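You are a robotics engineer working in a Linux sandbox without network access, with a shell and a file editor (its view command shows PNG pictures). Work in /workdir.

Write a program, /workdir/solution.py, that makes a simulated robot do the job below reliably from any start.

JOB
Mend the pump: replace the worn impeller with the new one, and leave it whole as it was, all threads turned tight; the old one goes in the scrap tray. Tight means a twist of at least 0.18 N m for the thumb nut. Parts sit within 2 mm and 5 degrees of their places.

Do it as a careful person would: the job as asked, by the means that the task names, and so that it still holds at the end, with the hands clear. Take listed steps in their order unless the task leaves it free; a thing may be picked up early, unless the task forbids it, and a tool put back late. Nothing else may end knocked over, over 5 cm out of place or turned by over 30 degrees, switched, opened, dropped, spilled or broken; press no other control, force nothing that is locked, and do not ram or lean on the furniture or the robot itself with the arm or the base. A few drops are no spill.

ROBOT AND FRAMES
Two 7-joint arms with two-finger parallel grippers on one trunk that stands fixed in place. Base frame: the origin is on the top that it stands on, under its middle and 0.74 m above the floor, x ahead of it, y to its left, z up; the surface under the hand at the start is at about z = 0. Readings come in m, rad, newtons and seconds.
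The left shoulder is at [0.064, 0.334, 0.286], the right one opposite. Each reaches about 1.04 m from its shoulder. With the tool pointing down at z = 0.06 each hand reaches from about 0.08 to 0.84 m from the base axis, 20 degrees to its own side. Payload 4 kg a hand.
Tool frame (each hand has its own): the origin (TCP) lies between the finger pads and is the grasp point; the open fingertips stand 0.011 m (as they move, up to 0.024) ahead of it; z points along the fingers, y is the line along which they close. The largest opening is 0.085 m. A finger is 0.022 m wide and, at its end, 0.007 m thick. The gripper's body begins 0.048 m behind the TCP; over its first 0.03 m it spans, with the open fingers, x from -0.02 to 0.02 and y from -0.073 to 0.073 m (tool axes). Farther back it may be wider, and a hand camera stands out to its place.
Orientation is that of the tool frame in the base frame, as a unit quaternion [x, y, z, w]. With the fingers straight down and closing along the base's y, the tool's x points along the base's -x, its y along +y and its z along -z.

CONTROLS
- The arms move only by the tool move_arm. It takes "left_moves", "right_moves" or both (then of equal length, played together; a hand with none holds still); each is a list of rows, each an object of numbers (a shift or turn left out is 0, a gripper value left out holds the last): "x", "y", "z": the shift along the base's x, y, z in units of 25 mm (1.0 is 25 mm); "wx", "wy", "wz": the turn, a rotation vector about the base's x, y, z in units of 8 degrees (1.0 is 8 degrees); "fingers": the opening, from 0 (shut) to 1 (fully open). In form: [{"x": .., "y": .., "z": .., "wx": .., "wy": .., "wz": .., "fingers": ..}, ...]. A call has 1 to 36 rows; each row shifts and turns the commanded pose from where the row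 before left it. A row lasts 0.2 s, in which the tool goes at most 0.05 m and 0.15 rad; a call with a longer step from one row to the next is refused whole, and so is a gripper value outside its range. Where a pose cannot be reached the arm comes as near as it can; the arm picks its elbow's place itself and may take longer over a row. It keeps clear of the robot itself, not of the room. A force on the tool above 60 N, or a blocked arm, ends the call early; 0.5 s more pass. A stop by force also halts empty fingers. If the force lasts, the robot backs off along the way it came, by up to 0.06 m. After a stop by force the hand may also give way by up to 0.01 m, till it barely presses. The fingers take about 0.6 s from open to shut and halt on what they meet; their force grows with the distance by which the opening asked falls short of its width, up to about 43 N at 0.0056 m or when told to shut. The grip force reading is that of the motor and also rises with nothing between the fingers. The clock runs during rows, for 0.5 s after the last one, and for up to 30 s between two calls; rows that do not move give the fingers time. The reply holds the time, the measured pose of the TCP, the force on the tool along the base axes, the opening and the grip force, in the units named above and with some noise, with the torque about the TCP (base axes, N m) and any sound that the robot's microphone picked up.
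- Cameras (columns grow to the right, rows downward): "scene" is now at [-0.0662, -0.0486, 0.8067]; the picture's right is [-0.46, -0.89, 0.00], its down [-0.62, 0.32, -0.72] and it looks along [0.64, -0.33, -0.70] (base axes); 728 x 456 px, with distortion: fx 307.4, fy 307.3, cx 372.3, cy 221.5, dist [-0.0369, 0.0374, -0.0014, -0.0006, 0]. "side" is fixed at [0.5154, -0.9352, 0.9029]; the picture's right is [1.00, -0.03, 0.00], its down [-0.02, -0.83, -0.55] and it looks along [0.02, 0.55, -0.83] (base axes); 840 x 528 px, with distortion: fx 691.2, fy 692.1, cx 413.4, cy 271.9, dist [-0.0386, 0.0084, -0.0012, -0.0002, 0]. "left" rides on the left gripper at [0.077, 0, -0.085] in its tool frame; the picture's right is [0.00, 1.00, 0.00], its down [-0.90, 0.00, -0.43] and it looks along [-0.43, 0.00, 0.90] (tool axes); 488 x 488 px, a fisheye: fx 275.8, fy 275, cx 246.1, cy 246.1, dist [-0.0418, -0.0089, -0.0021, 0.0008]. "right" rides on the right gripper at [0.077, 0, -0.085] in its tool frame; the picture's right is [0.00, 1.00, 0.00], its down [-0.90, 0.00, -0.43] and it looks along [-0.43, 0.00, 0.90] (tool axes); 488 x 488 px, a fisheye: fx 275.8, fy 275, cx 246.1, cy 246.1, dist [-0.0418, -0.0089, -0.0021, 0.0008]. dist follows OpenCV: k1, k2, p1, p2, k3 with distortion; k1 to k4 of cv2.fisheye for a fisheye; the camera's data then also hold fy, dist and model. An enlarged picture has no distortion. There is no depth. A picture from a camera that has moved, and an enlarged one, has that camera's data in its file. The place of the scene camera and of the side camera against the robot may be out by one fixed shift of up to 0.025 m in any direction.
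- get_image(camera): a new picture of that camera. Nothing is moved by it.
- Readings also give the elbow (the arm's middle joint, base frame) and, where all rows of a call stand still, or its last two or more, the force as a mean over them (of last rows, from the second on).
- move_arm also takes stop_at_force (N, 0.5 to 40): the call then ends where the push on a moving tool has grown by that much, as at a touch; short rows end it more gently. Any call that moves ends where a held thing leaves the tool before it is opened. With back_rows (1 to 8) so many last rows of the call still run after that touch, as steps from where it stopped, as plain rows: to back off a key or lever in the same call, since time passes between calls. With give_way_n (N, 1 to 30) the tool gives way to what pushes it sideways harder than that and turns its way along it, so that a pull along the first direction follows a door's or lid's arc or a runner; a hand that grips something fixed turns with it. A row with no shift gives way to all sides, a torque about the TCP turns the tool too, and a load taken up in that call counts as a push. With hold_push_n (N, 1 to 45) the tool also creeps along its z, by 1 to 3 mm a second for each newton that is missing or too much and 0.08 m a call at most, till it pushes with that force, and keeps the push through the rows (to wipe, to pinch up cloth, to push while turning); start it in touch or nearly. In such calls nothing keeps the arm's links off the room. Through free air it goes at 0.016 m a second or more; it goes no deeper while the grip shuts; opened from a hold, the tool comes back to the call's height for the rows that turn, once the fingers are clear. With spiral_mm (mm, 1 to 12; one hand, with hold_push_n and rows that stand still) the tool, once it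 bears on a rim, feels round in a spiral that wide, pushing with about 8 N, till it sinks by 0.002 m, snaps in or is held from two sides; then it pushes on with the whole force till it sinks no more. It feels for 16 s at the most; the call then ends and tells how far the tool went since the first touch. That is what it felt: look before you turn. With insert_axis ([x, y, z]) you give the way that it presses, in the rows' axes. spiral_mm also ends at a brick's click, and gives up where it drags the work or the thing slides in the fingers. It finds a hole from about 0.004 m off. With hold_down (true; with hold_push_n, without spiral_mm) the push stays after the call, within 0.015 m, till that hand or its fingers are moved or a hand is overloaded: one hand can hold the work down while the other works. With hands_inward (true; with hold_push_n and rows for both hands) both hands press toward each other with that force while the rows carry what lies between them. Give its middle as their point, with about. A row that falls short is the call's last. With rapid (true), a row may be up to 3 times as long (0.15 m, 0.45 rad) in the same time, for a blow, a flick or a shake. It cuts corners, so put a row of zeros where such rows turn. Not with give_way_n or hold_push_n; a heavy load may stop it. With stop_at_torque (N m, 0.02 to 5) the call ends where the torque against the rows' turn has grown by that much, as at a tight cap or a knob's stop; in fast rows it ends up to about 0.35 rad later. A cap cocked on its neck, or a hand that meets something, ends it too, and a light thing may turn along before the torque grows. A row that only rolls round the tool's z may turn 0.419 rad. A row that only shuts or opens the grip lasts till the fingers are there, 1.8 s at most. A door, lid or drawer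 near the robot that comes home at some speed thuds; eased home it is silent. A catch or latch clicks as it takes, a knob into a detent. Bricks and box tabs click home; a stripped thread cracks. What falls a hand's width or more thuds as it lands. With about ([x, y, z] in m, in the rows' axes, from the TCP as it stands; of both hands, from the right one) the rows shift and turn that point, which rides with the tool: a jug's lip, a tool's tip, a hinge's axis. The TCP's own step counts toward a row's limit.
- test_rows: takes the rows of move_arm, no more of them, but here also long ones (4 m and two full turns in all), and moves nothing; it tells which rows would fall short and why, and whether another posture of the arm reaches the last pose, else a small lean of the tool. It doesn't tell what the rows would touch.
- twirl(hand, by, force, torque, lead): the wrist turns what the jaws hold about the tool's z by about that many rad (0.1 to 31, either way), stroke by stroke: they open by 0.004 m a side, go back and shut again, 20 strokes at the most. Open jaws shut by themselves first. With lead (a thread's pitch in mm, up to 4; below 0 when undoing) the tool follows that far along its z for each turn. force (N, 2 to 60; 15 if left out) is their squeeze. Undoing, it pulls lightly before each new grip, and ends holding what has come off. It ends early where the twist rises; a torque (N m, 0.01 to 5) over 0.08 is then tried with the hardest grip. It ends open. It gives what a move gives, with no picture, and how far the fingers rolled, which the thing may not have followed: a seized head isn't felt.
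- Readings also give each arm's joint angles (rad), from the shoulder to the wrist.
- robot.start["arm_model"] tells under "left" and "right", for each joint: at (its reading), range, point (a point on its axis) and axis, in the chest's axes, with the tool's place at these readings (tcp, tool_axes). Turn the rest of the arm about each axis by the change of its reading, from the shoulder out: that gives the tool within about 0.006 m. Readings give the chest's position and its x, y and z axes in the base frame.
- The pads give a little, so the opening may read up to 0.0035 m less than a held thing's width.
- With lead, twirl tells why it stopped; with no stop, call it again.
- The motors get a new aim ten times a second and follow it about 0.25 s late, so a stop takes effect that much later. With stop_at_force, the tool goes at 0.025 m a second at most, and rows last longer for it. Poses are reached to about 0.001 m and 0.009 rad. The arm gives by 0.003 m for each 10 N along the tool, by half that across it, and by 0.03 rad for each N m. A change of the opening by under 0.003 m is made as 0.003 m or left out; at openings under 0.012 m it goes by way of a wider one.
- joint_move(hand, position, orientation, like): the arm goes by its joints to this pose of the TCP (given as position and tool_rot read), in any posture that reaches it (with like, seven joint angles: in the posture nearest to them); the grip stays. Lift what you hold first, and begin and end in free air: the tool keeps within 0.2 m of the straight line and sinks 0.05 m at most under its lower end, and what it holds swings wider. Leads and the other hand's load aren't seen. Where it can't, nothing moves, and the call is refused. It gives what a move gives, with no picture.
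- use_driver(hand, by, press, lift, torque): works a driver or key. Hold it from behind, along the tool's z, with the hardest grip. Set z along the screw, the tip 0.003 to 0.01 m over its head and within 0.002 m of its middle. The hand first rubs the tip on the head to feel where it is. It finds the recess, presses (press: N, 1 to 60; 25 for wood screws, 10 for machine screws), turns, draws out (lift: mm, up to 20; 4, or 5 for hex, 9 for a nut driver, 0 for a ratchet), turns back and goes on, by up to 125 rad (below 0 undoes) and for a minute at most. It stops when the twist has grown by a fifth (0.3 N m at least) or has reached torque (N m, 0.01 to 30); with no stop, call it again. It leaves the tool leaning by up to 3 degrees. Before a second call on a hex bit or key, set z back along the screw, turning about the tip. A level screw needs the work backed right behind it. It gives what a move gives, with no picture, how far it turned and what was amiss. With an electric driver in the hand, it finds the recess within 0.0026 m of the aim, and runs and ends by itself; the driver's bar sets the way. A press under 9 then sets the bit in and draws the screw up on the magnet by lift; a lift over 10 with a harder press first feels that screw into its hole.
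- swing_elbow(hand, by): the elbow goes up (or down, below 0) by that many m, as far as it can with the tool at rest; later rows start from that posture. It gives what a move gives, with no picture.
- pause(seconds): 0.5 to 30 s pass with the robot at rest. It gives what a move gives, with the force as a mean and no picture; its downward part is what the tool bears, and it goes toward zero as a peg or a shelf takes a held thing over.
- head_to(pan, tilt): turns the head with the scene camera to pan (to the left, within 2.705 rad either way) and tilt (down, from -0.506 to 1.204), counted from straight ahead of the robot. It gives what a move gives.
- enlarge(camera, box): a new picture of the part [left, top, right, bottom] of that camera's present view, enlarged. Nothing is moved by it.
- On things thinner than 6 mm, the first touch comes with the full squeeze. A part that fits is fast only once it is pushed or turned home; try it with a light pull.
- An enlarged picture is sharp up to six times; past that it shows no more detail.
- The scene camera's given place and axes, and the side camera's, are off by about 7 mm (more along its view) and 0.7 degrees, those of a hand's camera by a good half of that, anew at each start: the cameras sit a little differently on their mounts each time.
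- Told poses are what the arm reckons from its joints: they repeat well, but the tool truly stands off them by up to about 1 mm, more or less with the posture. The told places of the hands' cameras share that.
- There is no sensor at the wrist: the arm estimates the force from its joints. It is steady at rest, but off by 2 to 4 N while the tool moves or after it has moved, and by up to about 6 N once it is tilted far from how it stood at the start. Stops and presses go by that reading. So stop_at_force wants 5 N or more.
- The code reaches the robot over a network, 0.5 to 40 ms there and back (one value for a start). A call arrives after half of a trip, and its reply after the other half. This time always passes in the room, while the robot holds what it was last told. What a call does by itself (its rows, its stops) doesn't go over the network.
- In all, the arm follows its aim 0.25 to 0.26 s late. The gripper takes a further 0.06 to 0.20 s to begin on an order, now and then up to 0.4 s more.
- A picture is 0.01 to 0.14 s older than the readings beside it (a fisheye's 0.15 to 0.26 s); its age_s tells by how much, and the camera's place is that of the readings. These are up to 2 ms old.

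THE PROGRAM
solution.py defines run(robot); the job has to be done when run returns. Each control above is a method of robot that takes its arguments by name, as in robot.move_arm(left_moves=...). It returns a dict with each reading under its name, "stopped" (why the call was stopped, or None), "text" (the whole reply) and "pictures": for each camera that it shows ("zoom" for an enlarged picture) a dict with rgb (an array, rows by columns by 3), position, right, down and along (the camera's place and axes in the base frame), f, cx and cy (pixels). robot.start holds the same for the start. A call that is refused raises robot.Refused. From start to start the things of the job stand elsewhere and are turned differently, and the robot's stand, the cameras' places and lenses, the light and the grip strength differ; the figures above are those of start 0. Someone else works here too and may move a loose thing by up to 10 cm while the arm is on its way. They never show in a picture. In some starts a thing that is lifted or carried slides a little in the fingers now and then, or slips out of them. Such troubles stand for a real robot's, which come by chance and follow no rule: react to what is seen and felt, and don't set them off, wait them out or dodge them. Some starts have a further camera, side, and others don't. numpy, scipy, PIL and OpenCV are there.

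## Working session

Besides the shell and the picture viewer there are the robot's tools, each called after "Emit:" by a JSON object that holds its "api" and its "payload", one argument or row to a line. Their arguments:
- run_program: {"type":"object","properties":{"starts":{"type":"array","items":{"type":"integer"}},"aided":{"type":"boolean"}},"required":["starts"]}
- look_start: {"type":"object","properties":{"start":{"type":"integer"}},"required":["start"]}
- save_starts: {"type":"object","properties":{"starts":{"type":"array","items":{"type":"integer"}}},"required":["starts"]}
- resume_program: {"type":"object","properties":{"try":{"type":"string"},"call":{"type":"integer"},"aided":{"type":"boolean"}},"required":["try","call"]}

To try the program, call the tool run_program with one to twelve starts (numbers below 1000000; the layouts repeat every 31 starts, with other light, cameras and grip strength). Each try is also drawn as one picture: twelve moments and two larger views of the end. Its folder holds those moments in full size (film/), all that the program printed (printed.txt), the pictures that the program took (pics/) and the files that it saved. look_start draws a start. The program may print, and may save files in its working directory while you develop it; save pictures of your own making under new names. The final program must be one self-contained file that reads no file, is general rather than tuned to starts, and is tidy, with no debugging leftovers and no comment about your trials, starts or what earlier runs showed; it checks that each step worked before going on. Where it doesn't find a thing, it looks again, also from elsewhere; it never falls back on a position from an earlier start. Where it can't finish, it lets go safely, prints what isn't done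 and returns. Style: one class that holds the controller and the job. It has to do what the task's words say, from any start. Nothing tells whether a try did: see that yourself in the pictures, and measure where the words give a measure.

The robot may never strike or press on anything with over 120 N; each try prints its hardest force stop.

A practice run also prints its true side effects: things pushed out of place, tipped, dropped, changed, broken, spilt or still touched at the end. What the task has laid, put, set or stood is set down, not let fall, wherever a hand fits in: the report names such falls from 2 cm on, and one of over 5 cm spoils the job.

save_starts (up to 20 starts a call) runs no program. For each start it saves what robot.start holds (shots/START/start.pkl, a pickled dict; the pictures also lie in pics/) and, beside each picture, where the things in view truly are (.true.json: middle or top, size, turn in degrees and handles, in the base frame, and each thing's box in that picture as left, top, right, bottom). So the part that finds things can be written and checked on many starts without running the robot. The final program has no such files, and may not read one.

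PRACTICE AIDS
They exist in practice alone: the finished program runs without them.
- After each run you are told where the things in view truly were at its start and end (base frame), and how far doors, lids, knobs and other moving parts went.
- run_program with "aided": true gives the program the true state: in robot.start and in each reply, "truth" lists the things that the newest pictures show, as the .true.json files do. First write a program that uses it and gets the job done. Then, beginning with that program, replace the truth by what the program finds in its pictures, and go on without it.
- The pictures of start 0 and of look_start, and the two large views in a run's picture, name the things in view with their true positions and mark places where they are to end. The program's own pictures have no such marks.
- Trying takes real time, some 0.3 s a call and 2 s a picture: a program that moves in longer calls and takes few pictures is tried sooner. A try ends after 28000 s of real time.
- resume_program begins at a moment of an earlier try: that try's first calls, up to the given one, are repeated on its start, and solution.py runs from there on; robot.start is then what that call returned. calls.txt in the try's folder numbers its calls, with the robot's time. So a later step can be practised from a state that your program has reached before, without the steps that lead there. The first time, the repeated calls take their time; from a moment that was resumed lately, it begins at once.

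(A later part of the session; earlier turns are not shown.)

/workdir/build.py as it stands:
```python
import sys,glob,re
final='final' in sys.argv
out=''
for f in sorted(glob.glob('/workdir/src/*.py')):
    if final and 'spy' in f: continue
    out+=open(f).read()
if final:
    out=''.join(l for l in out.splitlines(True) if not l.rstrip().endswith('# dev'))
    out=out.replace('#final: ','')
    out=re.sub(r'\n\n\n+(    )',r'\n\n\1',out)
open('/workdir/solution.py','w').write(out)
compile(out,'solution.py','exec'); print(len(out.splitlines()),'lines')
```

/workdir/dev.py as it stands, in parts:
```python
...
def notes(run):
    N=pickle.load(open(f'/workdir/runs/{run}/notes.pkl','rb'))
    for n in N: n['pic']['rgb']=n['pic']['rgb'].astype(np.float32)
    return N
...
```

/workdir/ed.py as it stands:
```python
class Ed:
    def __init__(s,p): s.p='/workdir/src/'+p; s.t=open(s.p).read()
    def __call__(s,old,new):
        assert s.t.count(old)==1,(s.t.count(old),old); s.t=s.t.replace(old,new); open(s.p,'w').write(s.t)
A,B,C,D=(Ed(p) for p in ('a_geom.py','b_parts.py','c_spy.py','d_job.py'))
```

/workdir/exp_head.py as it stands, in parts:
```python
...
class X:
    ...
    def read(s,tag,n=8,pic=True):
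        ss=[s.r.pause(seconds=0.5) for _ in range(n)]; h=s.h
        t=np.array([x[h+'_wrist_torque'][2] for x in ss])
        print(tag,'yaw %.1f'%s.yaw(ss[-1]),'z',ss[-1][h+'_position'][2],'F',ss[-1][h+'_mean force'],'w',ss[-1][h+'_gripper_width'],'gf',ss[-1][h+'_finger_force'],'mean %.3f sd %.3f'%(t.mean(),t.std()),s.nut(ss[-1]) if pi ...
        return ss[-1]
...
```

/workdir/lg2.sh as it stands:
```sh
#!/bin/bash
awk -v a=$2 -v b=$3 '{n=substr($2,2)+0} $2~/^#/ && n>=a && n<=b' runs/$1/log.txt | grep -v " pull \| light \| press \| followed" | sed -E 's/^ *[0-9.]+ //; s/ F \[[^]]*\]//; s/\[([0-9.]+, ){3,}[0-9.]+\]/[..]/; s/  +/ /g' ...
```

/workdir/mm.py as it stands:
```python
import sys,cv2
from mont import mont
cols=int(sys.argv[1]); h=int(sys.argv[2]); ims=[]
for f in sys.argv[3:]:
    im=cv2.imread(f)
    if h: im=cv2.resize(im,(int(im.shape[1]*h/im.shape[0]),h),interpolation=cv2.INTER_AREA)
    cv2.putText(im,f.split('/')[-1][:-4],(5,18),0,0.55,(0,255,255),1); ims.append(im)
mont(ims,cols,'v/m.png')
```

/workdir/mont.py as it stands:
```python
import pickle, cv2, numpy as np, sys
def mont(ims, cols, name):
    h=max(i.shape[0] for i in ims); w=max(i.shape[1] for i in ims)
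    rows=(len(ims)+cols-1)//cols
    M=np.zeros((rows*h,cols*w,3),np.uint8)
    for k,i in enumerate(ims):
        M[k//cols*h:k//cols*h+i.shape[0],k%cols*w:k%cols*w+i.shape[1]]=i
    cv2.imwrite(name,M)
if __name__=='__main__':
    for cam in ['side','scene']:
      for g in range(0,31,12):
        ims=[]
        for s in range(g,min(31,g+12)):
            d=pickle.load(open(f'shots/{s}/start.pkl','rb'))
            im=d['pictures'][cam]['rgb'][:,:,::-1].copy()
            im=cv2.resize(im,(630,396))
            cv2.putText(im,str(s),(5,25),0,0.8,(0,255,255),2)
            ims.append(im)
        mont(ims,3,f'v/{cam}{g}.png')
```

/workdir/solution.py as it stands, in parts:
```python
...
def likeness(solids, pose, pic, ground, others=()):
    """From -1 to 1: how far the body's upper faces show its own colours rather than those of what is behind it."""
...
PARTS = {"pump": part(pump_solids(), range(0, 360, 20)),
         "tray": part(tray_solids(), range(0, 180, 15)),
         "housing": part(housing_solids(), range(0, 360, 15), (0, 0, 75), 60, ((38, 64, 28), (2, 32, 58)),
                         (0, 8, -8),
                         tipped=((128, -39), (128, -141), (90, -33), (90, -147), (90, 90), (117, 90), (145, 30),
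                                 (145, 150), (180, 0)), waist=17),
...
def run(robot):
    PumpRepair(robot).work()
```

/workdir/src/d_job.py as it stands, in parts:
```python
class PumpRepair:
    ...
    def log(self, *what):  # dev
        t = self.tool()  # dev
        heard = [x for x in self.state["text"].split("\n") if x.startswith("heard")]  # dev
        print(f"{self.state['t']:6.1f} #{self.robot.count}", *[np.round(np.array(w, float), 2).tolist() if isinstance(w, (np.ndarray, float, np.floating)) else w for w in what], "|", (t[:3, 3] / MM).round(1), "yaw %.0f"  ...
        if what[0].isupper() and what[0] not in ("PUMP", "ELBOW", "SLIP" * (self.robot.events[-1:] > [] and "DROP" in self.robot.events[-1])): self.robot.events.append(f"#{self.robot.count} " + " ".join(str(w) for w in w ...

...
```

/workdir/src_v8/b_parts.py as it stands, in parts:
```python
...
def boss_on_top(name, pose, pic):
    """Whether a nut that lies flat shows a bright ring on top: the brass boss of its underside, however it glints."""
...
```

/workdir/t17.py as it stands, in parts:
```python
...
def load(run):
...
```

View /workdir/runs/057_start43409/film.png

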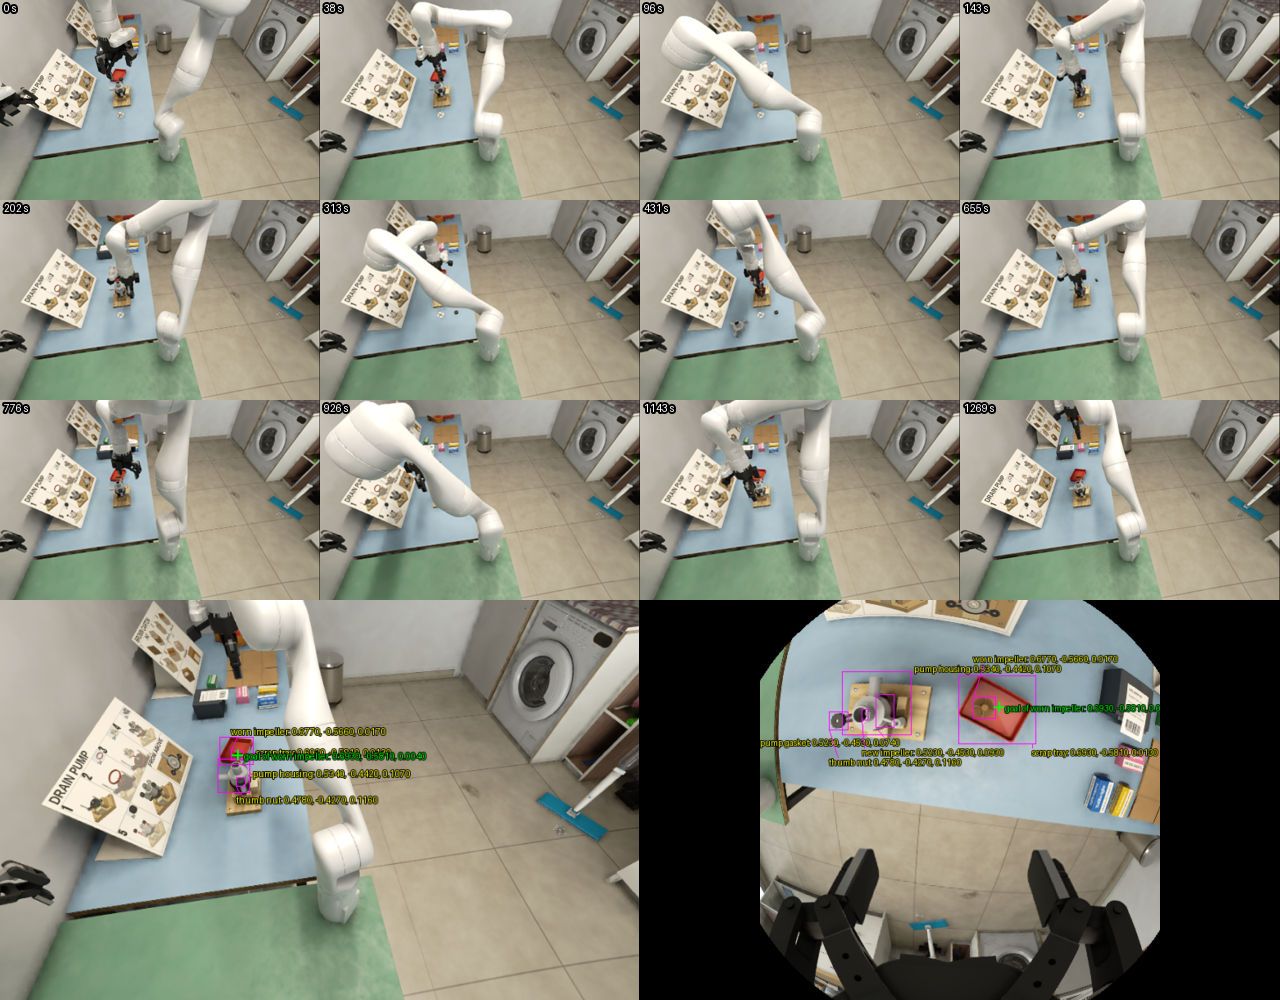

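```bash
cd /workdir && sed -n 478,512p runs/057_start43409/calls.txt | cut -c1-200 && P=runs/057_start43409/pics && python3 mm.py 3 420 $P/275_zoom.png $P/277_right.png $P/284_zoom.png $P/536_zoom.png $P/553_zoom.png $P/561_right.png && for f in 284_zoom 536_zoom 553_zoom; do python3 -c "
import json;d=json.load(open('$P/$f.json'));print({k:d[k] for k in d if k in ('position','along','right','f')})"; done
```

```text
478 681.4 s move_arm
479 682.5 s pause
480 682.5 s enlarge
481 684.0 s move_arm
482 684.8 s move_arm
483 687.3 s move_arm
484 688.9 s move_arm
485 690.1 s move_arm
486 691.1 s pause
487 691.1 s enlarge
488 695.8 s test_rows
489 697.5 s move_arm
490 700.9 s move_arm
491 701.9 s move_arm
492 703.2 s move_arm
493 704.3 s move_arm
494 706.8 s move_arm
495 707.9 s move_arm
496 708.8 s move_arm
497 709.0 s test_rows
498 711.2 s move_arm
499 713.9 s move_arm
500 716.9 s move_arm
501 718.0 s move_arm
502 719.1 s move_arm
503 720.1 s pause
504 720.1 s enlarge
505 722.4 s move_arm
506 726.2 s swing_elbow
507 728.3 s move_arm
508 729.0 s move_arm
509 730.2 s move_arm
510 731.2 s pause
511 731.2 s get_image
512 733.8 s pause
{'position': [0.6352, -0.5984, 0.1505], 'right': [0.2634, -0.9647, -0.0008], 'along': [-0.4163, -0.1128, -0.9022], 'f': 1348.0}
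{'position': [0.4908, -0.6799, 0.2311], 'right': [-0.7082, 0.7061, 0.0012], 'along': [0.3013, 0.3036, -0.904], 'f': 1631.8}
{'position': [0.3999, -0.4417, 0.3444], 'right': [-0.9656, 0.2599, 0.0056], 'along': [-0.0933, -0.3262, -0.9407], 'f': 1444.2}
```

View /workdir/v/m.png

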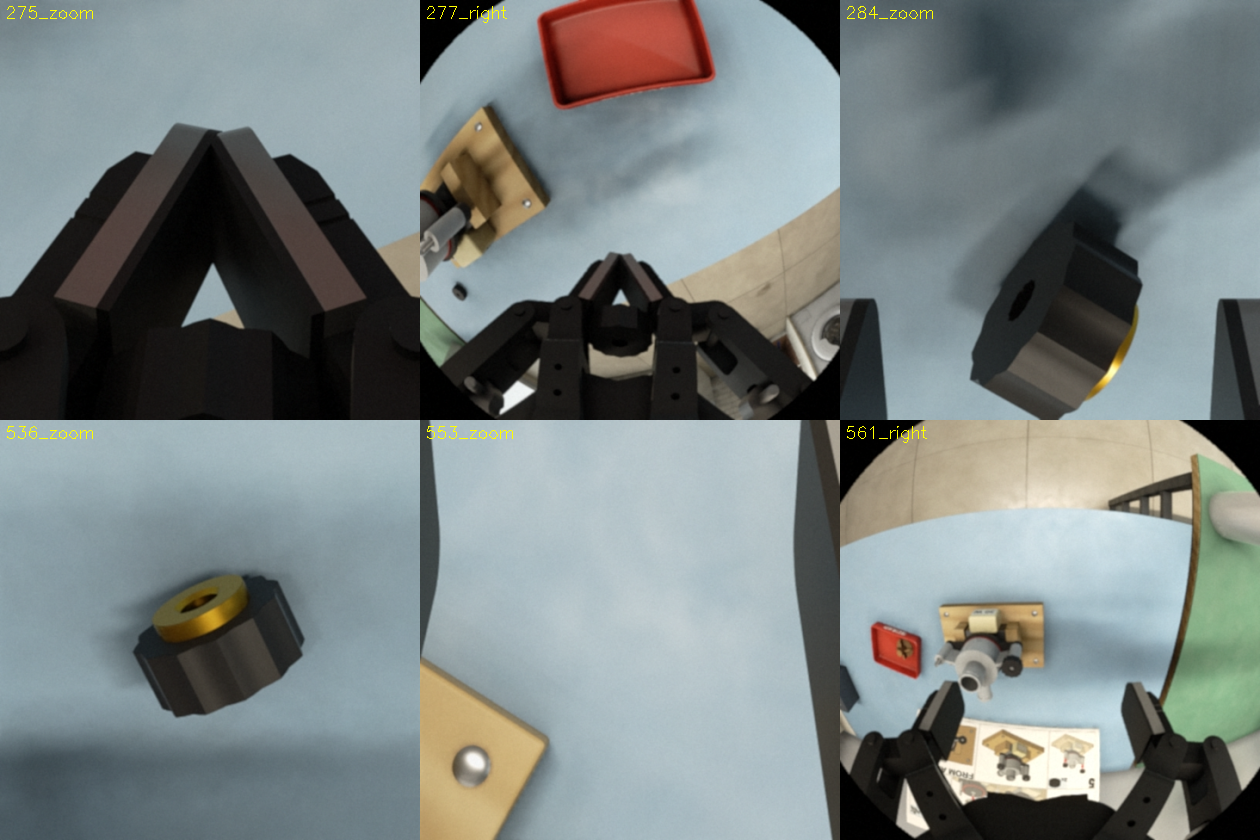

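```bash
cd /workdir && sed -n 218,248p runs/057_start43409/calls.txt | tr '\n' ';' && echo && grep -n "get_image\|enlarge\|test_rows\|swing" runs/057_start34102/calls.txt | awk '{printf "%s@%s:%s ", $1,$2,substr($4,1,3)}' | sed 's/[0-9]*:\([0-9]*@\)/\1/g'; echo; ls runs/057_start34102/pics | grep png | tr '\n' ' '; cat drops.json; python3 build.py
```

```text
218 333.0 s move_arm;219 336.4 s move_arm;220 337.8 s move_arm;221 338.9 s move_arm;222 339.7 s move_arm;223 342.3 s move_arm;224 343.1 s move_arm;225 343.8 s move_arm;226 344.7 s move_arm;227 347.4 s move_arm;228 348.1 s move_arm;229 349.2 s move_arm;230 349.9 s move_arm;231 352.6 s move_arm;232 353.3 s move_arm;233 354.8 s move_arm;234 354.9 s test_rows;235 355.8 s move_arm;236 357.7 s move_arm;237 359.1 s move_arm;238 360.1 s pause;239 360.1 s enlarge;240 366.0 s pause;241 366.0 s get_image;242 367.0 s move_arm;243 374.3 s move_arm;244 375.2 s move_arm;245 376.3 s move_arm;246 377.3 s pause;247 377.4 s enlarge;248 385.3 s move_arm;
2@1.1:get 4@5.7:get 9@15.8:enl 11@16.9:get 15@20.8:enl 17@21.8:get 21@25.6:enl 23@26.6:get 27@30.8:enl 29@31.9:get 31@45.5:swi 36@50.0:enl 123@176.0:tes 128@181.2:enl 130@182.7:get 136@190.5:enl 138@195.8:swi 141@204.1:swi 145@206.7:enl 232@334.4:tes 237@339.6:enl 239@341.1:get 245@348.8:enl 247@353.9:swi 252@358.9:enl 262@369.8:tes 267@376.4:enl 269@377.7:get 275@385.2:enl 281@391.8:enl 296@409.4:enl 298@410.6:enl 301@412.7:enl 303@413.8:enl 309@422.9:enl 315@431.1:enl 325@443.9:enl 327@445.1:enl 328@449.2:tes 333@454.7:enl 335@456.0:get 341@463.9:enl 347@471.7:enl 357@483.2:enl 359@484.4:enl 360@488.3:tes 365@493.8:enl 367@495.1:get 374@503.4:enl 380@509.8:enl 390@521.6:enl 392@522.8:enl 393@526.7:tes 398@531.9:enl 400@535.9:get 406@544.1:enl 412@550.5:enl 422@562.2:enl 424@563.4:enl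 425@567.4:tes 430@573.0:enl 432@574.3:get 438@582.1:enl 444@588.7:enl 454@600.0:enl 456@601.2:enl 457@605.2:tes 462@610.8:enl 464@612.0:get 470@620.0:enl 476@626.0:enl 486@637.3:enl 488@638.5:enl 489@642.2:tes 494@647.5:enl 496@651.5:get 502@659.5:enl 508@665.8:enl 518@677.1:enl 520@678.2:enl 521@682.0:tes 526@687.5:enl 528@688.7:get 534@696.5:enl 540@702.9:enl 550@714.1:enl 552@715.3:enl 553@719.1:tes 558@724.5:enl 560@725.8:get 566@733.7:enl 572@740.1:enl 582@751.7:enl 584@752.9:enl 585@756.8:tes 590@762.2:enl 592@763.5:get 598@771.6:enl 604@778.0:enl 612@785.6:enl 613@785.9:tes 618@791.7:enl 620@793.0:get 626@800.9:enl 632@807.4:enl 642@818.6:enl 644@819.7:enl 665@841.2:enl 671@847.7:enl 681@861.2:enl 683@862.4:enl 694@876.6:enl 700@882.4:enl 710@893.6:enl 712@894.8:enl 797@1024.3:enl 800@1029.1:swi 803@1036.6:swi 807@1040.2:enl 817@1052.0:enl 819@1053.2:enl 904@1180.0:enl 907@1185.2:swi 913@1192.2:enl 916@1195.7:enl 922@1202.4:enl 927@1210.2:swi 931@1212.8:enl 934@1216.3:enl 940@1222.6:enl 
000_left.png 000_right.png 000_scene.png 000_side.png 002_right.png 005_left.png 011_zoom.png 014_left.png 018_zoom.png 020_left.png 025_zoom.png 027_left.png 032_zoom.png 034_left.png 043_zoom.png 1002_zoom.png 154_zoom.png 156_left.png 163_zoom.png 173_zoom.png 274_zoom.png 276_left.png 283_zoom.png 290_zoom.png 306_zoom.png 308_left.png 315_zoom.png 321_zoom.png 337_zoom.png 339_zoom.png 342_zoom.png 344_zoom.png 350_zoom.png 357_zoom.png 367_zoom.png 369_zoom.png 376_zoom.png 378_left.png 384_zoom.png 390_zoom.png 401_zoom.png 403_zoom.png 409_zoom.png 411_left.png 419_zoom.png 425_zoom.png 435_zoom.png 437_zoom.png 444_zoom.png 446_left.png 452_zoom.png 458_zoom.png 469_zoom.png 471_zoom.png 477_zoom.png 479_left.png 485_zoom.png 492_zoom.png 502_zoom.png 504_zoom.png 510_zoom.png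 512_left.png 519_zoom.png 525_zoom.png 535_zoom.png 537_zoom.png 543_zoom.png 545_left.png 552_zoom.png 558_zoom.png 568_zoom.png 570_zoom.png 576_zoom.png 579_left.png 585_zoom.png 591_zoom.png 601_zoom.png 603_zoom.png 609_zoom.png 612_left.png 618_zoom.png 624_zoom.png 634_zoom.png 636_zoom.png 642_zoom.png 644_left.png 651_zoom.png 657_zoom.png 665_zoom.png 671_zoom.png 673_left.png 679_zoom.png 686_zoom.png 696_zoom.png 698_zoom.png 719_zoom.png 725_zoom.png 736_zoom.png 738_zoom.png 749_zoom.png 755_zoom.png 765_zoom.png 768_zoom.png 855_zoom.png 865_zoom.png 876_zoom.png 878_zoom.png 965_zoom.png 974_zoom.png 977_zoom.png 983_zoom.png 992_zoom.png 995_zoom.png {"per_step":0,"rate":0.0,"parts":[]}
1804 lines
```

Emit:
{"api": "run_program", "payload": {
  "starts": [43409,34102],
  "aided": true
}}

```text
start 43409: the program ran to its end; ended at 855 s after 620 calls; force stops 0; side effects: none; picture: runs/058_start43409/film.png
truly, at the start (base frame, m): pump gasket middle [0.523, -0.453, 0.074], turned -45.0 degrees; pump housing middle [0.534, -0.442, 0.107], turned -45.0 degrees; new impeller middle [0.426, -0.345, 0.013], turned 101.0 degrees; thumb nut middle [0.478, -0.427, 0.116], turned -45.0 degrees; thumb nut middle [0.549, -0.498, 0.116], turned -45.0 degrees; scrap tray top [0.693, -0.58, 0.004], turned -62.0 degrees; pump leaflet middle [0.751, -0.244, 0.133], turned -50.0 degrees
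truly, at the end (base frame, m): pump gasket middle [0.523, -0.453, 0.074], turned -45.0 degrees; pump housing middle [0.534, -0.442, 0.107], turned -45.0 degrees; new impeller middle [0.523, -0.453, 0.093], turned 101.0 degrees; thumb nut middle [0.478, -0.427, 0.116], turned -64.0 degrees; thumb nut middle [0.549, -0.498, 0.116], turned -96.0 degrees; worn impeller middle [0.676, -0.565, 0.017], turned -45.0 degrees; scrap tray top [0.693, -0.58, 0.004], turned -62.0 degrees; scrap tray middle [0.693, -0.58, 0.013], turned -62.0 degrees; pump leaflet middle [0.751, -0.244, 0.133], turned -50.0 degrees
#34 UNFLIP

start 34102: the program ran to its end; ended at 1001 s after 769 calls; force stops 0; side effects: none; picture: runs/058_start34102/film.png
truly, at the start (base frame, m): pump gasket middle [0.524, 0.523, 0.074], turned 45.0 degrees; pump housing middle [0.512, 0.534, 0.107], turned 45.0 degrees; new impeller middle [0.412, 0.385, 0.013], turned -32.0 degrees; thumb nut middle [0.498, 0.478, 0.116], turned 45.0 degrees; thumb nut middle [0.569, 0.549, 0.116], turned 45.0 degrees; scrap tray top [0.652, 0.659, 0.004], turned 37.0 degrees; pump leaflet middle [0.288, 0.644, 0.133], turned 49.0 degrees
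truly, at the end (base frame, m): pump gasket middle [0.524, 0.523, 0.074], turned 45.0 degrees; pump housing middle [0.513, 0.534, 0.107], turned 45.0 degrees; new impeller middle [0.524, 0.523, 0.093], turned 85.0 degrees; thumb nut middle [0.498, 0.478, 0.116], turned -134.0 degrees; thumb nut middle [0.569, 0.549, 0.116], turned -164.0 degrees; worn impeller middle [0.63, 0.652, 0.017], turned 46.0 degrees; scrap tray top [0.652, 0.659, 0.004], turned 37.0 degrees; scrap tray middle [0.652, 0.659, 0.013], turned 37.0 degrees; pump leaflet middle [0.288, 0.644, 0.133], turned 49.0 degrees
#334 SLID new impeller; #334 REGRIP new impeller; #367 SLID new impeller; #367 REGRIP new impeller; #400 SLID new impeller; #400 REGRIP new impeller; #407 SLID new impeller; #433 SLID new impeller; #433 REGRIP new impeller; #467 SLID new impeller
```

```bash
cd /workdir && ./lg2.sh 058_start34102 283 480 190 | grep -v "under\|test\|grasp" | head -50 && R=runs/058_start34102 && ls $R/f03*.jpg $R/f04*.jpg | tr '\n' ' ' && python3 mm.py 3 420 $R/f0334.jpg $R/f0367.jpg $R/f0400.jpg $R/f0341.jpg $R/f0433.jpg $R/f0467.jpg
```

```text
#287 sight worn impeller [[-0.2 -1.1 78.8] tilt 0.3 yaw -0.2] 0.84 [0.84] | [522.8 522.8 164.3] yaw -45 w 27.9 j7 -1.785 el [0.29 0.38 0.63] 
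#291 grip worn impeller | [523.7 521.7 118.2] yaw -45 w 14.0 j7 -1.765 el [0.31 0.39 0.62] 
#296 . | [523.8 521.9 127.4] yaw -44 w 14.0 j7 -1.768 el [0.31 0.39 0.62] heard: pop 
#302 sight tray [[186.1 4.3 -0. ] tilt 0.0 yaw -8.0] 0.73 [0.73] | [628.2 657.4 112.8] yaw -44 w 14.0 j7 -1.696 el [0.38 0.48 0.51] 
#304 held worn impeller [0.5, 0.0, 39.44] -> [0.4, -0.28, 40.09] [-0.07, 0.39] 0.85 | [628.2 657.4 112.7] yaw -44 w 14.0 j7 -1.696 el [0.38 0.48 0.51] 
#307 sight tray [[186.3 4.4 -0. ] tilt 0.0 yaw -7.9] 0.76 [0.76] | [628.4 651.3 113.8] yaw -44 w 14.0 j7 -1.703 el [0.38 0.47 0.51] 
#309 held worn impeller [0.4, -0.28, 40.09] -> [0.32, -0.05, 40.22] [-0.36, 0.44] 0.85 | [628.4 651.3 113.9] yaw -44 w 14.0 j7 -1.703 el [0.38 0.47 0.51] 
#311 touch [0.76, 0.02, -1.58] | [629.4 650.9 42.6] yaw -45 w 14.0 j7 -1.695 el [0.4 0.48 0.48] stopped in row 21 (left hand): the force on the tool changed by as much as 
#315 sight worn impeller [[165.9 15.1 3.1] tilt 0.2 yaw 0.4] 0.86 [0.86] | [628.6 651.1 102.6] yaw -45 w 25.6 j7 -1.712 el [0.39 0.48 0.51] 
#322 sight new impeller [[-177. -17.7 -1.2] tilt 0.2 yaw 13.1] 0.92 [0.92] | [410.2 385.5 84.6] yaw -45 w 28.3 j7 -1.99 el [0.25 0.33 0.66] 
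#326 grip new impeller | [410.8 384. 38.4] yaw -45 w 13.7 j7 -1.941 el [0.3 0.34 0.64] 
#332 seat [[-0.3 -0.7 80. ] tilt 0.0 yaw -0.0] 0.78 | [523. 521.1 157.6] yaw -45 w 13.7 j7 -1.801 el [0.3 0.38 0.63] 
#334 SLID new impeller | [522.9 521.1 157.6] yaw -45 w 13.7 j7 -1.801 el [0.3 0.38 0.63] 
#334 held new impeller [-0.15, 0.0, 39.55] -> [-0.15, 0.0, 39.55] [0.58, -0.0] 0.42 | [522.9 521.1 157.6] yaw -45 w 13.7 j7 -1.801 el [0.3 0.38 0.63] 
#334 REGRIP new impeller | [522.9 521.1 157.6] yaw -45 w 13.7 j7 -1.801 el [0.3 0.38 0.63] 
#341 held new impeller [-0.15, 0.0, 39.55] -> [-0.48, -0.23, 39.99] [1.51, -0.05] 0.91 | [395.3 454. 129.3] yaw -14 w 13.7 j7 -2.262 el [0.23 0.34 0.67] 
#345 touch [0.24, -0.96, -1.29] | [395.7 453.8 38.7] yaw -14 w 13.7 j7 -2.157 el [0.3 0.36 0.63] stopped in row 13 (left hand): the force on the tool changed by as much as 
#349 sight new impeller [[-138.9 42.6 -0.9] tilt 0.2 yaw 42.7] 0.99 [0.99] | [397.1 453.6 83.6] yaw -14 w 24.4 j7 -2.215 el [0.27 0.34 0.65] 
#355 sight new impeller [[-139.1 42.2 -1.1] tilt 0.2 yaw 132.7] 0.95 [0.95] | [395.1 454.1 83.9] yaw -45 w 27.6 j7 -1.733 el [0.25 0.36 0.66] 
#359 grip new impeller | [395.3 453.3 38.4] yaw -45 w 14.0 j7 -1.674 el [0.29 0.38 0.63] 
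#365 seat [[-0.6 -0.7 80. ] tilt 0.0 yaw 0.0] 0.75 | [523.1 522.1 158. ] yaw -45 w 14.0 j7 -1.761 el [0.3 0.37 0.63] 
#367 SLID new impeller | [523.1 522.1 158.1] yaw -45 w 14.0 j7 -1.761 el [0.3 0.37 0.63] 
#367 held new impeller [0.11, 0.0, 39.54] -> [0.11, 0.0, 39.54] [0.45, -0.0] 0.44 | [523.1 522.1 158.1] yaw -45 w 14.0 j7 -1.761 el [0.3 0.37 0.63] 
#367 REGRIP new impeller | [523.1 522.1 158.1] yaw -45 w 14.0 j7 -1.761 el [0.3 0.37 0.63] 
#374 held new impeller [0.11, 0.0, 39.54] -> [0.09, -0.5, 39.51] [1.66, 0.5] 0.91 | [395.5 454.1 129.8] yaw -15 w 14.0 j7 -2.234 el [0.23 0.33 0.67] 
#378 touch [-0.07, -0.48, -0.49] | [396. 454. 39.] yaw -15 w 14.0 j7 -2.133 el [0.3 0.35 0.63] stopped in row 13 (left hand): the force on the tool changed by as much as 
#382 sight new impeller [[-138.6 43.5 -1.1] tilt 0.1 yaw 162.9] 0.97 [0.97] | [396.9 453.6 83.8] yaw -15 w 25.6 j7 -2.196 el [0.27 0.34 0.65] 
#388 sight new impeller [[-138.9 43.1 -1.2] tilt 0.3 yaw 163.0] 0.94 [0.94] | [394.5 454.5 82.9] yaw -44 w 28.3 j7 -1.693 el [0.26 0.35 0.66] 
#392 grip new impeller | [394.9 454. 38.4] yaw -45 w 14.0 j7 -1.625 el [0.29 0.37 0.63] 
#398 seat [[-0.2 -0.4 80. ] tilt 0.0 yaw -0.0] 0.78 | [523.6 522.2 158.6] yaw -45 w 14.0 j7 -1.747 el [0.3 0.36 0.63] 
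#400 SLID new impeller | [523.6 522.2 158.5] yaw -45 w 14.0 j7 -1.747 el [0.3 0.36 0.63] 
#400 held new impeller [0.21, -0.0, 39.57] -> [0.73, -0.24, 35.75] [16.38, -1.01] 0.47 | [523.6 522.2 158.5] yaw -45 w 14.0 j7 -1.747 el [0.3 0.36 0.63] 
#400 REGRIP new impeller | [523.6 522.2 158.5] yaw -45 w 14.0 j7 -1.747 el [0.3 0.36 0.63] 
#407 SLID new impeller | [405.9 452.9 123.1] yaw -15 w 14.0 j7 -2.384 el [0.3 0.3 0.63] 
#407 held new impeller [0.73, -0.24, 35.75] -> [-0.35, -0.35, 40.21] [0.82, -0.54] 0.7 | [405.9 452.9 123.1] yaw -15 w 14.0 j7 -2.384 el [0.3 0.3 0.63] 
#411 touch [0.06, -0.49, -1.61] | [395.3 454.8 38.6] yaw -15 w 14.0 j7 -2.063 el [0.3 0.35 0.63] stopped in row 14 (left hand): the force on the tool changed by as much as 
#415 sight new impeller [[-138.8 43.7 -1.3] tilt 0.1 yaw -76.7] 0.98 [0.98] | [395.5 455.7 83.1] yaw -15 w 25.2 j7 -2.131 el [0.27 0.34 0.65] 
#421 sight new impeller [[-138.6 43.2 -1.5] tilt 0.3 yaw -76.7] 0.95 [0.95] | [393.8 455.4 82.8] yaw -45 w 28.3 j7 -1.663 el [0.26 0.35 0.65] 
#425 grip new impeller | [393.8 454.5 38.4] yaw -45 w 13.7 j7 -1.595 el [0.3 0.36 0.63] 
#431 seat [[-0.3 -0.4 80. ] tilt 0.0 yaw 0.0] 0.78 | [522.6 523.1 158.6] yaw -45 w 13.7 j7 -1.731 el [0.3 0.36 0.63] 
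#433 SLID new impeller | [522.7 523. 158.7] yaw -45 w 13.7 j7 -1.731 el [0.3 0.36 0.63] 
#433 held new impeller [-0.9, -0.0, 39.92] -> [0.02, -0.49, 35.72] [16.39, -0.2] 0.45 | [522.7 523. 158.7] yaw -45 w 13.7 j7 -1.731 el [0.3 0.36 0.63] 
#433 REGRIP new impeller | [522.7 523. 158.7] yaw -45 w 13.7 j7 -1.731 el [0.3 0.36 0.63] 
#440 held new impeller [0.02, -0.49, 35.72] -> [-0.18, 0.29, 36.03] [16.4, 0.18] 0.59 | [404.3 452.9 124.3] yaw -15 w 13.7 j7 -2.365 el [0.3 0.29 0.63] 
#444 touch [-0.15, 0.81, 7.72] | [404.4 452.5 42.3] yaw -15 w 13.7 j7 -2.334 el [0.35 0.29 0.59] stopped in row 9 (left hand): the force on the tool changed by as much as w
#445 touch [-0.15, 0.81, 7.72] | [404.4 452.5 42.3] yaw -15 w 13.7 j7 -2.334 el [0.35 0.29 0.59] stopped in row 2 (left hand): the force on the tool changed by as much as w
#449 sight new impeller [[-138.7 42.8 -0.9] tilt 0.1 yaw -49.2] 1.0 [1.0] | [417. 448.9 85.3] yaw -15 w 24.4 j7 -2.367 el [0.33 0.29 0.61] 
#455 sight new impeller [[-138.7 42.2 -1.2] tilt 0.1 yaw 40.5] 0.94 [0.94] | [393.8 453.5 83.4] yaw -44 w 27.6 j7 -1.639 el [0.26 0.34 0.65] 
#459 grip new impeller | [394.9 453.1 38.4] yaw -44 w 14.0 j7 -1.56 el [0.3 0.36 0.63] 
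#465 seat [[-0.3 -0.7 80. ] tilt 0.0 yaw -0.0] 0.77 | [523.3 522. 158.8] yaw -44 w 14.0 j7 -1.705 el [0.31 0.36 0.63] 
runs/058_start34102/f0302.jpg runs/058_start34102/f0304.jpg runs/058_start34102/f0307.jpg runs/058_start34102/f0309.jpg runs/058_start34102/f0315.jpg runs/058_start34102/f0322.jpg runs/058_start34102/f0332.jpg runs/058_start34102/f0334.jpg runs/058_start34102/f0341.jpg runs/058_start34102/f0349.jpg runs/058_start34102/f0355.jpg runs/058_start34102/f0365.jpg runs/058_start34102/f0367.jpg runs/058_start34102/f0374.jpg runs/058_start34102/f0382.jpg runs/058_start34102/f0388.jpg runs/058_start34102/f0398.jpg runs/058_start34102/f0400.jpg runs/058_start34102/f0407.jpg runs/058_start34102/f0415.jpg runs/058_start34102/f0421.jpg runs/058_start34102/f0431.jpg runs/058_start34102/f0433.jpg runs/058_start34102/f0440.jpg runs/058_start34102/f0449.jpg runs/058_start34102/f0455.jpg runs/058_start34102/f0465.jpg runs/058_start34102/f0467.jpg runs/058_start34102/f0488.jpg runs/058_start34102/f0495.jpg 
```

View /workdir/v/m.png

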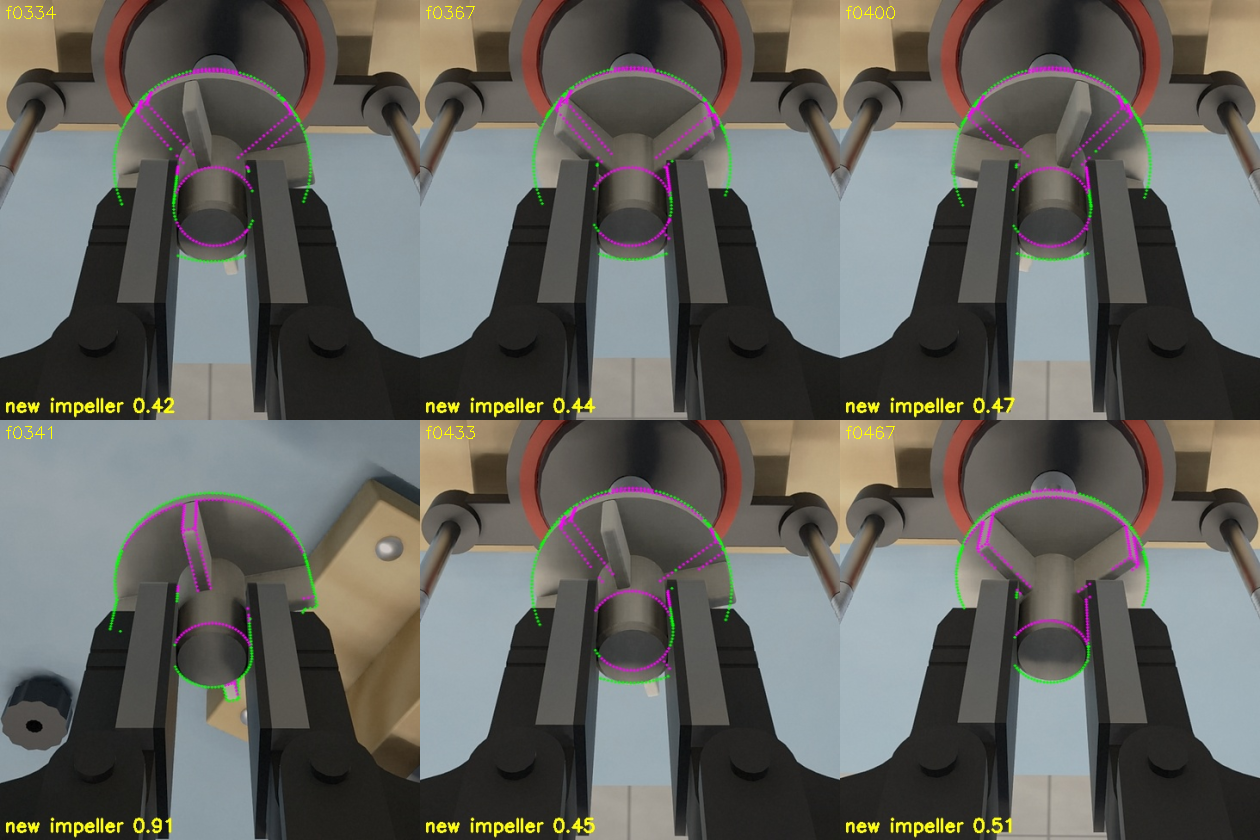

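```bash
cd /workdir && cp solution.py /tmp/soldev.py && cat > t30.py <<'EOF'
import pickle,sys,glob,re,os,numpy as np
sys.path.insert(0,'/tmp')
import soldev as S
from multiprocessing import Pool
MM=S.MM
def one(run):
    out=[]
    try: notes=pickle.load(open(run+'/notes.pkl','rb')); log=open(run+'/log.txt').read()
    except Exception as e: return out
    held={int(m[0]):m[1] for m in re.findall(r'#(\d+) held ([a-z ]+) \[',log)}
    slid={int(m) for m in re.findall(r'#(\d+) SLID',log)}
    for x in notes:
        if held.get(x['n'])!=x['name']: continue
        pic=dict(x['pic'],rgb=x['pic']['rgb'].astype(np.float32)); name=x['name']; solids=S.PARTS[name]['solids']
        pose,merit=x['best']
        try: alike=S.likeness(solids,pose,pic,x['ground'],x['others'])
        except Exception as e: continue
        out.append((run[5:],x['n'],name,merit,alike,x['n'] in slid))
    return out
if __name__=='__main__':
    runs=[r for r in sorted(glob.glob('runs/0*')) if int(r[5:8])>=30 and os.path.exists(r+'/notes.pkl')]
    res=sum(Pool(os.cpu_count()).map(one,runs),[])
    pickle.dump(res,open('/tmp/held.pkl','wb'))
    print(len(runs),len(res))
    for kind in ('nut','housing','worn','new'):
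        r=[x for x in res if kind in x[2]]
        m=np.array([x[3] for x in r]); a=np.array([x[4] for x in r]); s=m/np.maximum((1+a)/2,1e-3)
        print(kind,len(r),'merit',np.percentile(m,[0,2,10,50]).round(2),'alike',np.percentile(a,[0,2,10,50]).round(2),'share',np.percentile(s,[0,2,10,50]).round(2))
    for x in res:
        if x[3]<0.58 or x[5]: print(x[0],x[1],x[2],'m %.2f a %.2f s %.2f'%(x[3],x[4],x[3]/max((1+x[4])/2,1e-3)),'SLID'*x[5])
EOF
nproc; time python3 t30.py
```

```text
2
92 735
nut 299 merit [0.49 0.81 0.88 0.93] alike [0.   0.85 0.97 0.98] share [0.76 0.84 0.89 0.94]
housing 252 merit [0.53 0.55 0.8  0.86] alike [0.83 0.85 0.92 0.95] share [0.53 0.59 0.82 0.88]
worn 79 merit [0.52 0.65 0.83 0.87] alike [0.81 0.85 0.92 0.96] share [0.58 0.69 0.84 0.89]
new 105 merit [0.42 0.44 0.66 0.88] alike [0.07 0.18 0.59 0.96] share [0.45 0.71 0.83 0.91]
030_start1 456 housing m 0.55 a 0.84 s 0.59 SLID
030_start1 465 housing m 0.54 a 0.84 s 0.59 SLID
030_start1 474 housing m 0.55 a 0.84 s 0.59 SLID
030_start1 483 housing m 0.55 a 0.86 s 0.59 SLID
030_start1 492 housing m 0.55 a 0.83 s 0.60 
030_start1 510 housing m 0.56 a 0.84 s 0.61 
030_start1 519 housing m 0.54 a 0.89 s 0.57 SLID
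030_start1 528 housing m 0.55 a 0.83 s 0.60 SLID
030_start4 587 second nut m 0.56 a 0.12 s 1.00 
031_start0 374 housing m 0.91 a 0.97 s 0.93 SLID
031_start13 515 housing m 0.55 a 0.91 s 0.58 SLID
031_start13 525 housing m 0.53 a 1.00 s 0.53 SLID
031_start3 354 new impeller m 0.42 a 0.85 s 0.45 SLID
032_start13 398 worn impeller m 0.52 a 0.81 s 0.58 SLID
032_start16 414 housing m 0.86 a 0.98 s 0.87 SLID
033_start16 413 new impeller m 0.49 a 0.70 s 0.57 SLID
034_start4 384 housing m 0.90 a 0.98 s 0.91 SLID
046_start8009 528 second nut m 0.49 a 0.00 s 0.98 SLID
051_start2 553 first nut m 0.97 a 1.00 s 0.97 SLID
058_start34102 334 new impeller m 0.42 a 0.17 s 0.71 SLID
058_start34102 367 new impeller m 0.44 a 0.17 s 0.75 SLID
058_start34102 400 new impeller m 0.47 a 0.31 s 0.72 SLID
058_start34102 407 new impeller m 0.70 a 0.57 s 0.90 SLID
058_start34102 433 new impeller m 0.45 a 0.24 s 0.73 SLID
058_start34102 467 new impeller m 0.51 a 0.07 s 0.96 SLID
real	0m6.923s
user	0m8.522s
sys	0m3.156s
```

```bash
cd /workdir && sed -e 's/#(\\d+) held (\[a-z \]+) \\\[/#(\\d+) seated ([a-z ]+) \\[/' -e 's/x\[3\]<0.58 or x\[5\]/x[3]<0.62/' -e "s/for kind in ('nut','housing','worn','new')/for kind in ('nut','new')/" t30.py > t31.py && python3 t31.py && sed -e 's/#(\\d+) held (\[a-z \]+) \\\[/#(\\d+) sight ([a-z ]+) \\[/' -e 's/x\[3\]<0.58 or x\[5\]/x[3]<0.68 and x[3]\/max((1+x[4])\/2,1e-3)>0.8 and x[4]>-0.5/' -e "s/for kind in ('nut','housing','worn','new')/for kind in ('nut','housing','worn','new','tray')/" t30.py > t32.py && python3 t32.py
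```

```text
92 446
nut 372 merit [0.82 0.86 0.89 0.93] alike [0.89 0.9  0.91 0.93] share [0.85 0.89 0.92 0.96]
new 74 merit [0.85 0.88 0.94 0.97] alike [0.81 0.85 0.99 1.  ] share [0.94 0.94 0.94 0.97]
92 2611
nut 1003 merit [0.   0.   0.24 0.93] alike [-1.   -0.95  0.42  0.96] share [0.   0.   0.3  0.96]
housing 860 merit [0.   0.08 0.26 0.81] alike [-1.    0.12  0.66  0.98] share [0.   0.14 0.29 0.81]
worn 297 merit [0.   0.   0.79 0.9 ] alike [-1.   -0.99  0.92  0.98] share [0.   0.14 0.82 0.9 ]
new 298 merit [0.   0.   0.23 0.95] alike [-1.   -1.    0.64  1.  ] share [0.   0.   0.3  0.96]
tray 153 merit [0.57 0.65 0.69 0.79] alike [0.94 0.96 0.98 0.99] share [0.58 0.65 0.7  0.79]
030_start11 260 second nut m 0.51 a 0.02 s 1.00 
030_start3 134 first nut m 0.58 a 0.20 s 0.96 
032_start2 131 first nut m 0.26 a -0.40 s 0.86 
033_start17 848 first nut m 0.40 a 0.00 s 0.80 
033_start17 957 first nut m 0.54 a 0.28 s 0.85 
033_start17 963 first nut m 0.48 a -0.04 s 0.99 
033_start21 316 first nut m 0.36 a -0.24 s 0.94 
047_start7 595 first nut m 0.55 a 0.35 s 0.81 
049_start7 132 first nut m 0.50 a -0.00 s 1.00 
053_start16 293 second nut m 0.36 a -0.22 s 0.91 
```

```bash
cd /workdir && cat > /tmp/e.py <<'EOF'
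from ed import *
D('''        """Fits a thing to a picture; returns how well it fits, from 0 to 1, and its pose."""
''','''        """Fits a thing to a picture; returns how well it fits, from 0 to 1, and its pose.

        The colours of a held thing count for little, since it hangs in the gripper's shadow.
        """
''')
D('''        alike = -pose[2, 2] if boss_on_top(name, pose, pic) else likeness(solids, pose, pic, self.ground, others)
        return''','''        alike = min(likeness(solids, pose, pic, self.ground, others) + 0.8 * (name == self.held), 1)
        alike = -pose[2, 2] if boss_on_top(name, pose, pic) else alike
        return''')
D('''        if merit < 0.55:
            pads''','''        if merit < self.SURE:
            pads''')
EOF
PYTHONPATH=. python3 /tmp/e.py && python3 build.py && cp solution.py /tmp/soldev.py && cat > solution.py <<'EOF'
def run(robot):
    s = robot.start
    for k in ("t", "right_position", "right_tool_rot", "right_gripper_width", "right_finger_force", "right_ft_force", "stopped"):
        print(k, s.get(k))
    print(s["text"][-300:])
    robot.enlarge(camera="right", box=[143, 200, 349, 406])
EOF
```

```text
1808 lines
```

Emit:
{"api": "resume_program", "payload": {
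  "try": "057_start43409",
  "call": 235,
  "aided": true
}}

```text
start 43409: the program ran to its end; ended at 356 s after 1 calls; force stops 0; side effects: pump nut1 is still touched; picture: runs/059_start43409/film.png
truly, at the start (base frame, m): pump gasket middle [0.523, -0.453, 0.074], turned -45.0 degrees; pump housing middle [0.534, -0.442, 0.107], turned -45.0 degrees; new impeller middle [0.426, -0.345, 0.013], turned 101.0 degrees; thumb nut middle [0.478, -0.427, 0.116], turned -45.0 degrees; thumb nut middle [0.549, -0.498, 0.116], turned -45.0 degrees; scrap tray top [0.693, -0.58, 0.004], turned -62.0 degrees; pump leaflet middle [0.751, -0.244, 0.133], turned -50.0 degrees
truly, at the end (base frame, m): pump gasket middle [0.523, -0.453, 0.074], turned -45.0 degrees; pump housing middle [0.534, -0.442, 0.107], turned -45.0 degrees; new impeller middle [0.426, -0.345, 0.013], turned 101.0 degrees; thumb nut middle [0.358, -0.413, 0.007], turned 137.0 degrees; thumb nut middle [0.547, -0.499, 0.175], turned 134.0 degrees; scrap tray top [0.693, -0.58, 0.004], turned -62.0 degrees; scrap tray middle [0.693, -0.58, 0.013], turned -62.0 degrees; pump leaflet middle [0.751, -0.244, 0.133], turned -50.0 degrees
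t 355.8
right_position [0.5474, -0.4983, 0.1913]
right_tool_rot [0.923, 0.384, -0.001, 0.001]
right_gripper_width 0.0261
right_finger_force 44.8
right_ft_force [-1.2, -0.7, -0.5]
stopped None
joint angles: [-0.885, 0.85, -1.107, 1.41, 0.766, 1.344, 0.539]
right_elbow: [0.2509, -0.5783, 0.5678]
right joints allow a turn about the tool's z of: [4.887, -2.793]
chest position: [-0.0, -0.0, 0.2856]
chest axes: [[1.0, 0.0, 0.0], [0.0, 1.0, 0.0], [0.0, 0.0, 1.0]]
head pan, tilt: [-0.939, 0.869]
```

Emit:
{"api": "resume_program", "payload": {
  "try": "057_start43409",
  "call": 237,
  "aided": true
}}

```text
start 43409: the program ran to its end; ended at 359 s after 1 calls; force stops 0; side effects: pump nut1 is still touched; picture: runs/060_start43409/film.png
truly, at the start (base frame, m): pump gasket middle [0.523, -0.453, 0.074], turned -45.0 degrees; pump housing middle [0.534, -0.442, 0.107], turned -45.0 degrees; new impeller middle [0.426, -0.345, 0.013], turned 101.0 degrees; thumb nut middle [0.478, -0.427, 0.116], turned -45.0 degrees; thumb nut middle [0.549, -0.498, 0.116], turned -45.0 degrees; scrap tray top [0.693, -0.58, 0.004], turned -62.0 degrees; pump leaflet middle [0.751, -0.244, 0.133], turned -50.0 degrees
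truly, at the end (base frame, m): pump gasket middle [0.523, -0.453, 0.074], turned -45.0 degrees; pump housing middle [0.534, -0.442, 0.107], turned -45.0 degrees; new impeller middle [0.426, -0.345, 0.013], turned 101.0 degrees; thumb nut middle [0.358, -0.413, 0.007], turned 137.0 degrees; thumb nut middle [0.561, -0.617, 0.098], turned 104.0 degrees; scrap tray top [0.693, -0.58, 0.004], turned -62.0 degrees; scrap tray middle [0.693, -0.58, 0.013], turned -62.0 degrees; descaler box middle [0.812, -0.878, 0.021], turned 48.0 degrees; pump leaflet middle [0.751, -0.244, 0.133], turned -50.0 degrees; address label middle [0.964, -0.725, 0.075], turned -45.0 degrees; label feeder middle [0.983, -0.707, 0.038], turned -45.0 degrees
t 359.1
right_position [0.5616, -0.6177, 0.114]
right_tool_rot [0.991, 0.132, 0.001, 0.0]
right_gripper_width 0.0261
right_finger_force 44.8
right_ft_force [0.2, -0.9, -0.3]
stopped None
oint angles: [-0.942, 1.007, -0.939, 1.251, 0.798, 1.26, 0.276]
right_elbow: [0.2609, -0.6203, 0.5148]
right joints allow a turn about the tool's z of: [4.363, -2.967]
chest position: [-0.0, -0.0, 0.2856]
chest axes: [[1.0, 0.0, 0.0], [0.0, 1.0, 0.0], [0.0, 0.0, 1.0]]
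head pan, tilt: [-0.939, 0.869]
```

Emit:
{"api": "resume_program", "payload": {
  "try": "057_start43409",
  "call": 239,
  "aided": true
}}

```text
start 43409: the program ran to its end; ended at 360 s after 1 calls; force stops 0; side effects: pump nut1 is still touched; picture: runs/061_start43409/film.png
truly, at the start (base frame, m): pump gasket middle [0.523, -0.453, 0.074], turned -45.0 degrees; pump housing middle [0.534, -0.442, 0.107], turned -45.0 degrees; new impeller middle [0.426, -0.345, 0.013], turned 101.0 degrees; thumb nut middle [0.478, -0.427, 0.116], turned -45.0 degrees; thumb nut middle [0.549, -0.498, 0.116], turned -45.0 degrees; scrap tray top [0.693, -0.58, 0.004], turned -62.0 degrees; pump leaflet middle [0.751, -0.244, 0.133], turned -50.0 degrees
truly, at the end (base frame, m): pump gasket middle [0.523, -0.453, 0.074], turned -45.0 degrees; pump housing middle [0.534, -0.442, 0.107], turned -45.0 degrees; new impeller middle [0.426, -0.345, 0.013], turned 101.0 degrees; thumb nut middle [0.358, -0.413, 0.007], turned 137.0 degrees; thumb nut middle [0.561, -0.618, 0.097], turned 104.0 degrees; scrap tray top [0.693, -0.58, 0.004], turned -62.0 degrees; scrap tray middle [0.693, -0.58, 0.013], turned -62.0 degrees; descaler box middle [0.812, -0.878, 0.021], turned 48.0 degrees; pump leaflet middle [0.751, -0.244, 0.133], turned -50.0 degrees; address label middle [0.964, -0.725, 0.075], turned -45.0 degrees; label feeder middle [0.983, -0.707, 0.038], turned -45.0 degrees
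t 360.1
right_position [0.5615, -0.6182, 0.1136]
right_tool_rot [0.991, 0.132, 0.0, -0.001]
right_gripper_width 0.0261
right_finger_force 44.3
right_ft_force [0.1, -1.4, -0.7]
stopped None
3.45 times; it has an f, cx and cy of its own
```

```bash
cd /workdir && ls runs/059_start43409/pics runs/060_start43409/pics runs/061_start43409/pics | grep png | tail -12; cat runs/057_start43409/pics/275_zoom.json; python3 mm.py 3 400 $(ls runs/059_start43409/pics/*zoom.png | tail -1) $(ls runs/060_start43409/pics/*zoom.png | tail -1) $(ls runs/061_start43409/pics/*zoom.png | tail -1)
```

```text
273_zoom.png
276_zoom.png
277_zoom.png
278_zoom.png
{"position": [0.6352, -0.5983, 0.1982], "right": [0.263, -0.9648, -0.0008], "down": [-0.8704, -0.2377, 0.4312], "along": [-0.4162, -0.1128, -0.9022], "f": 952.2, "cx": 292.7, "cy": -20.8, "age_s": 0.184}
```

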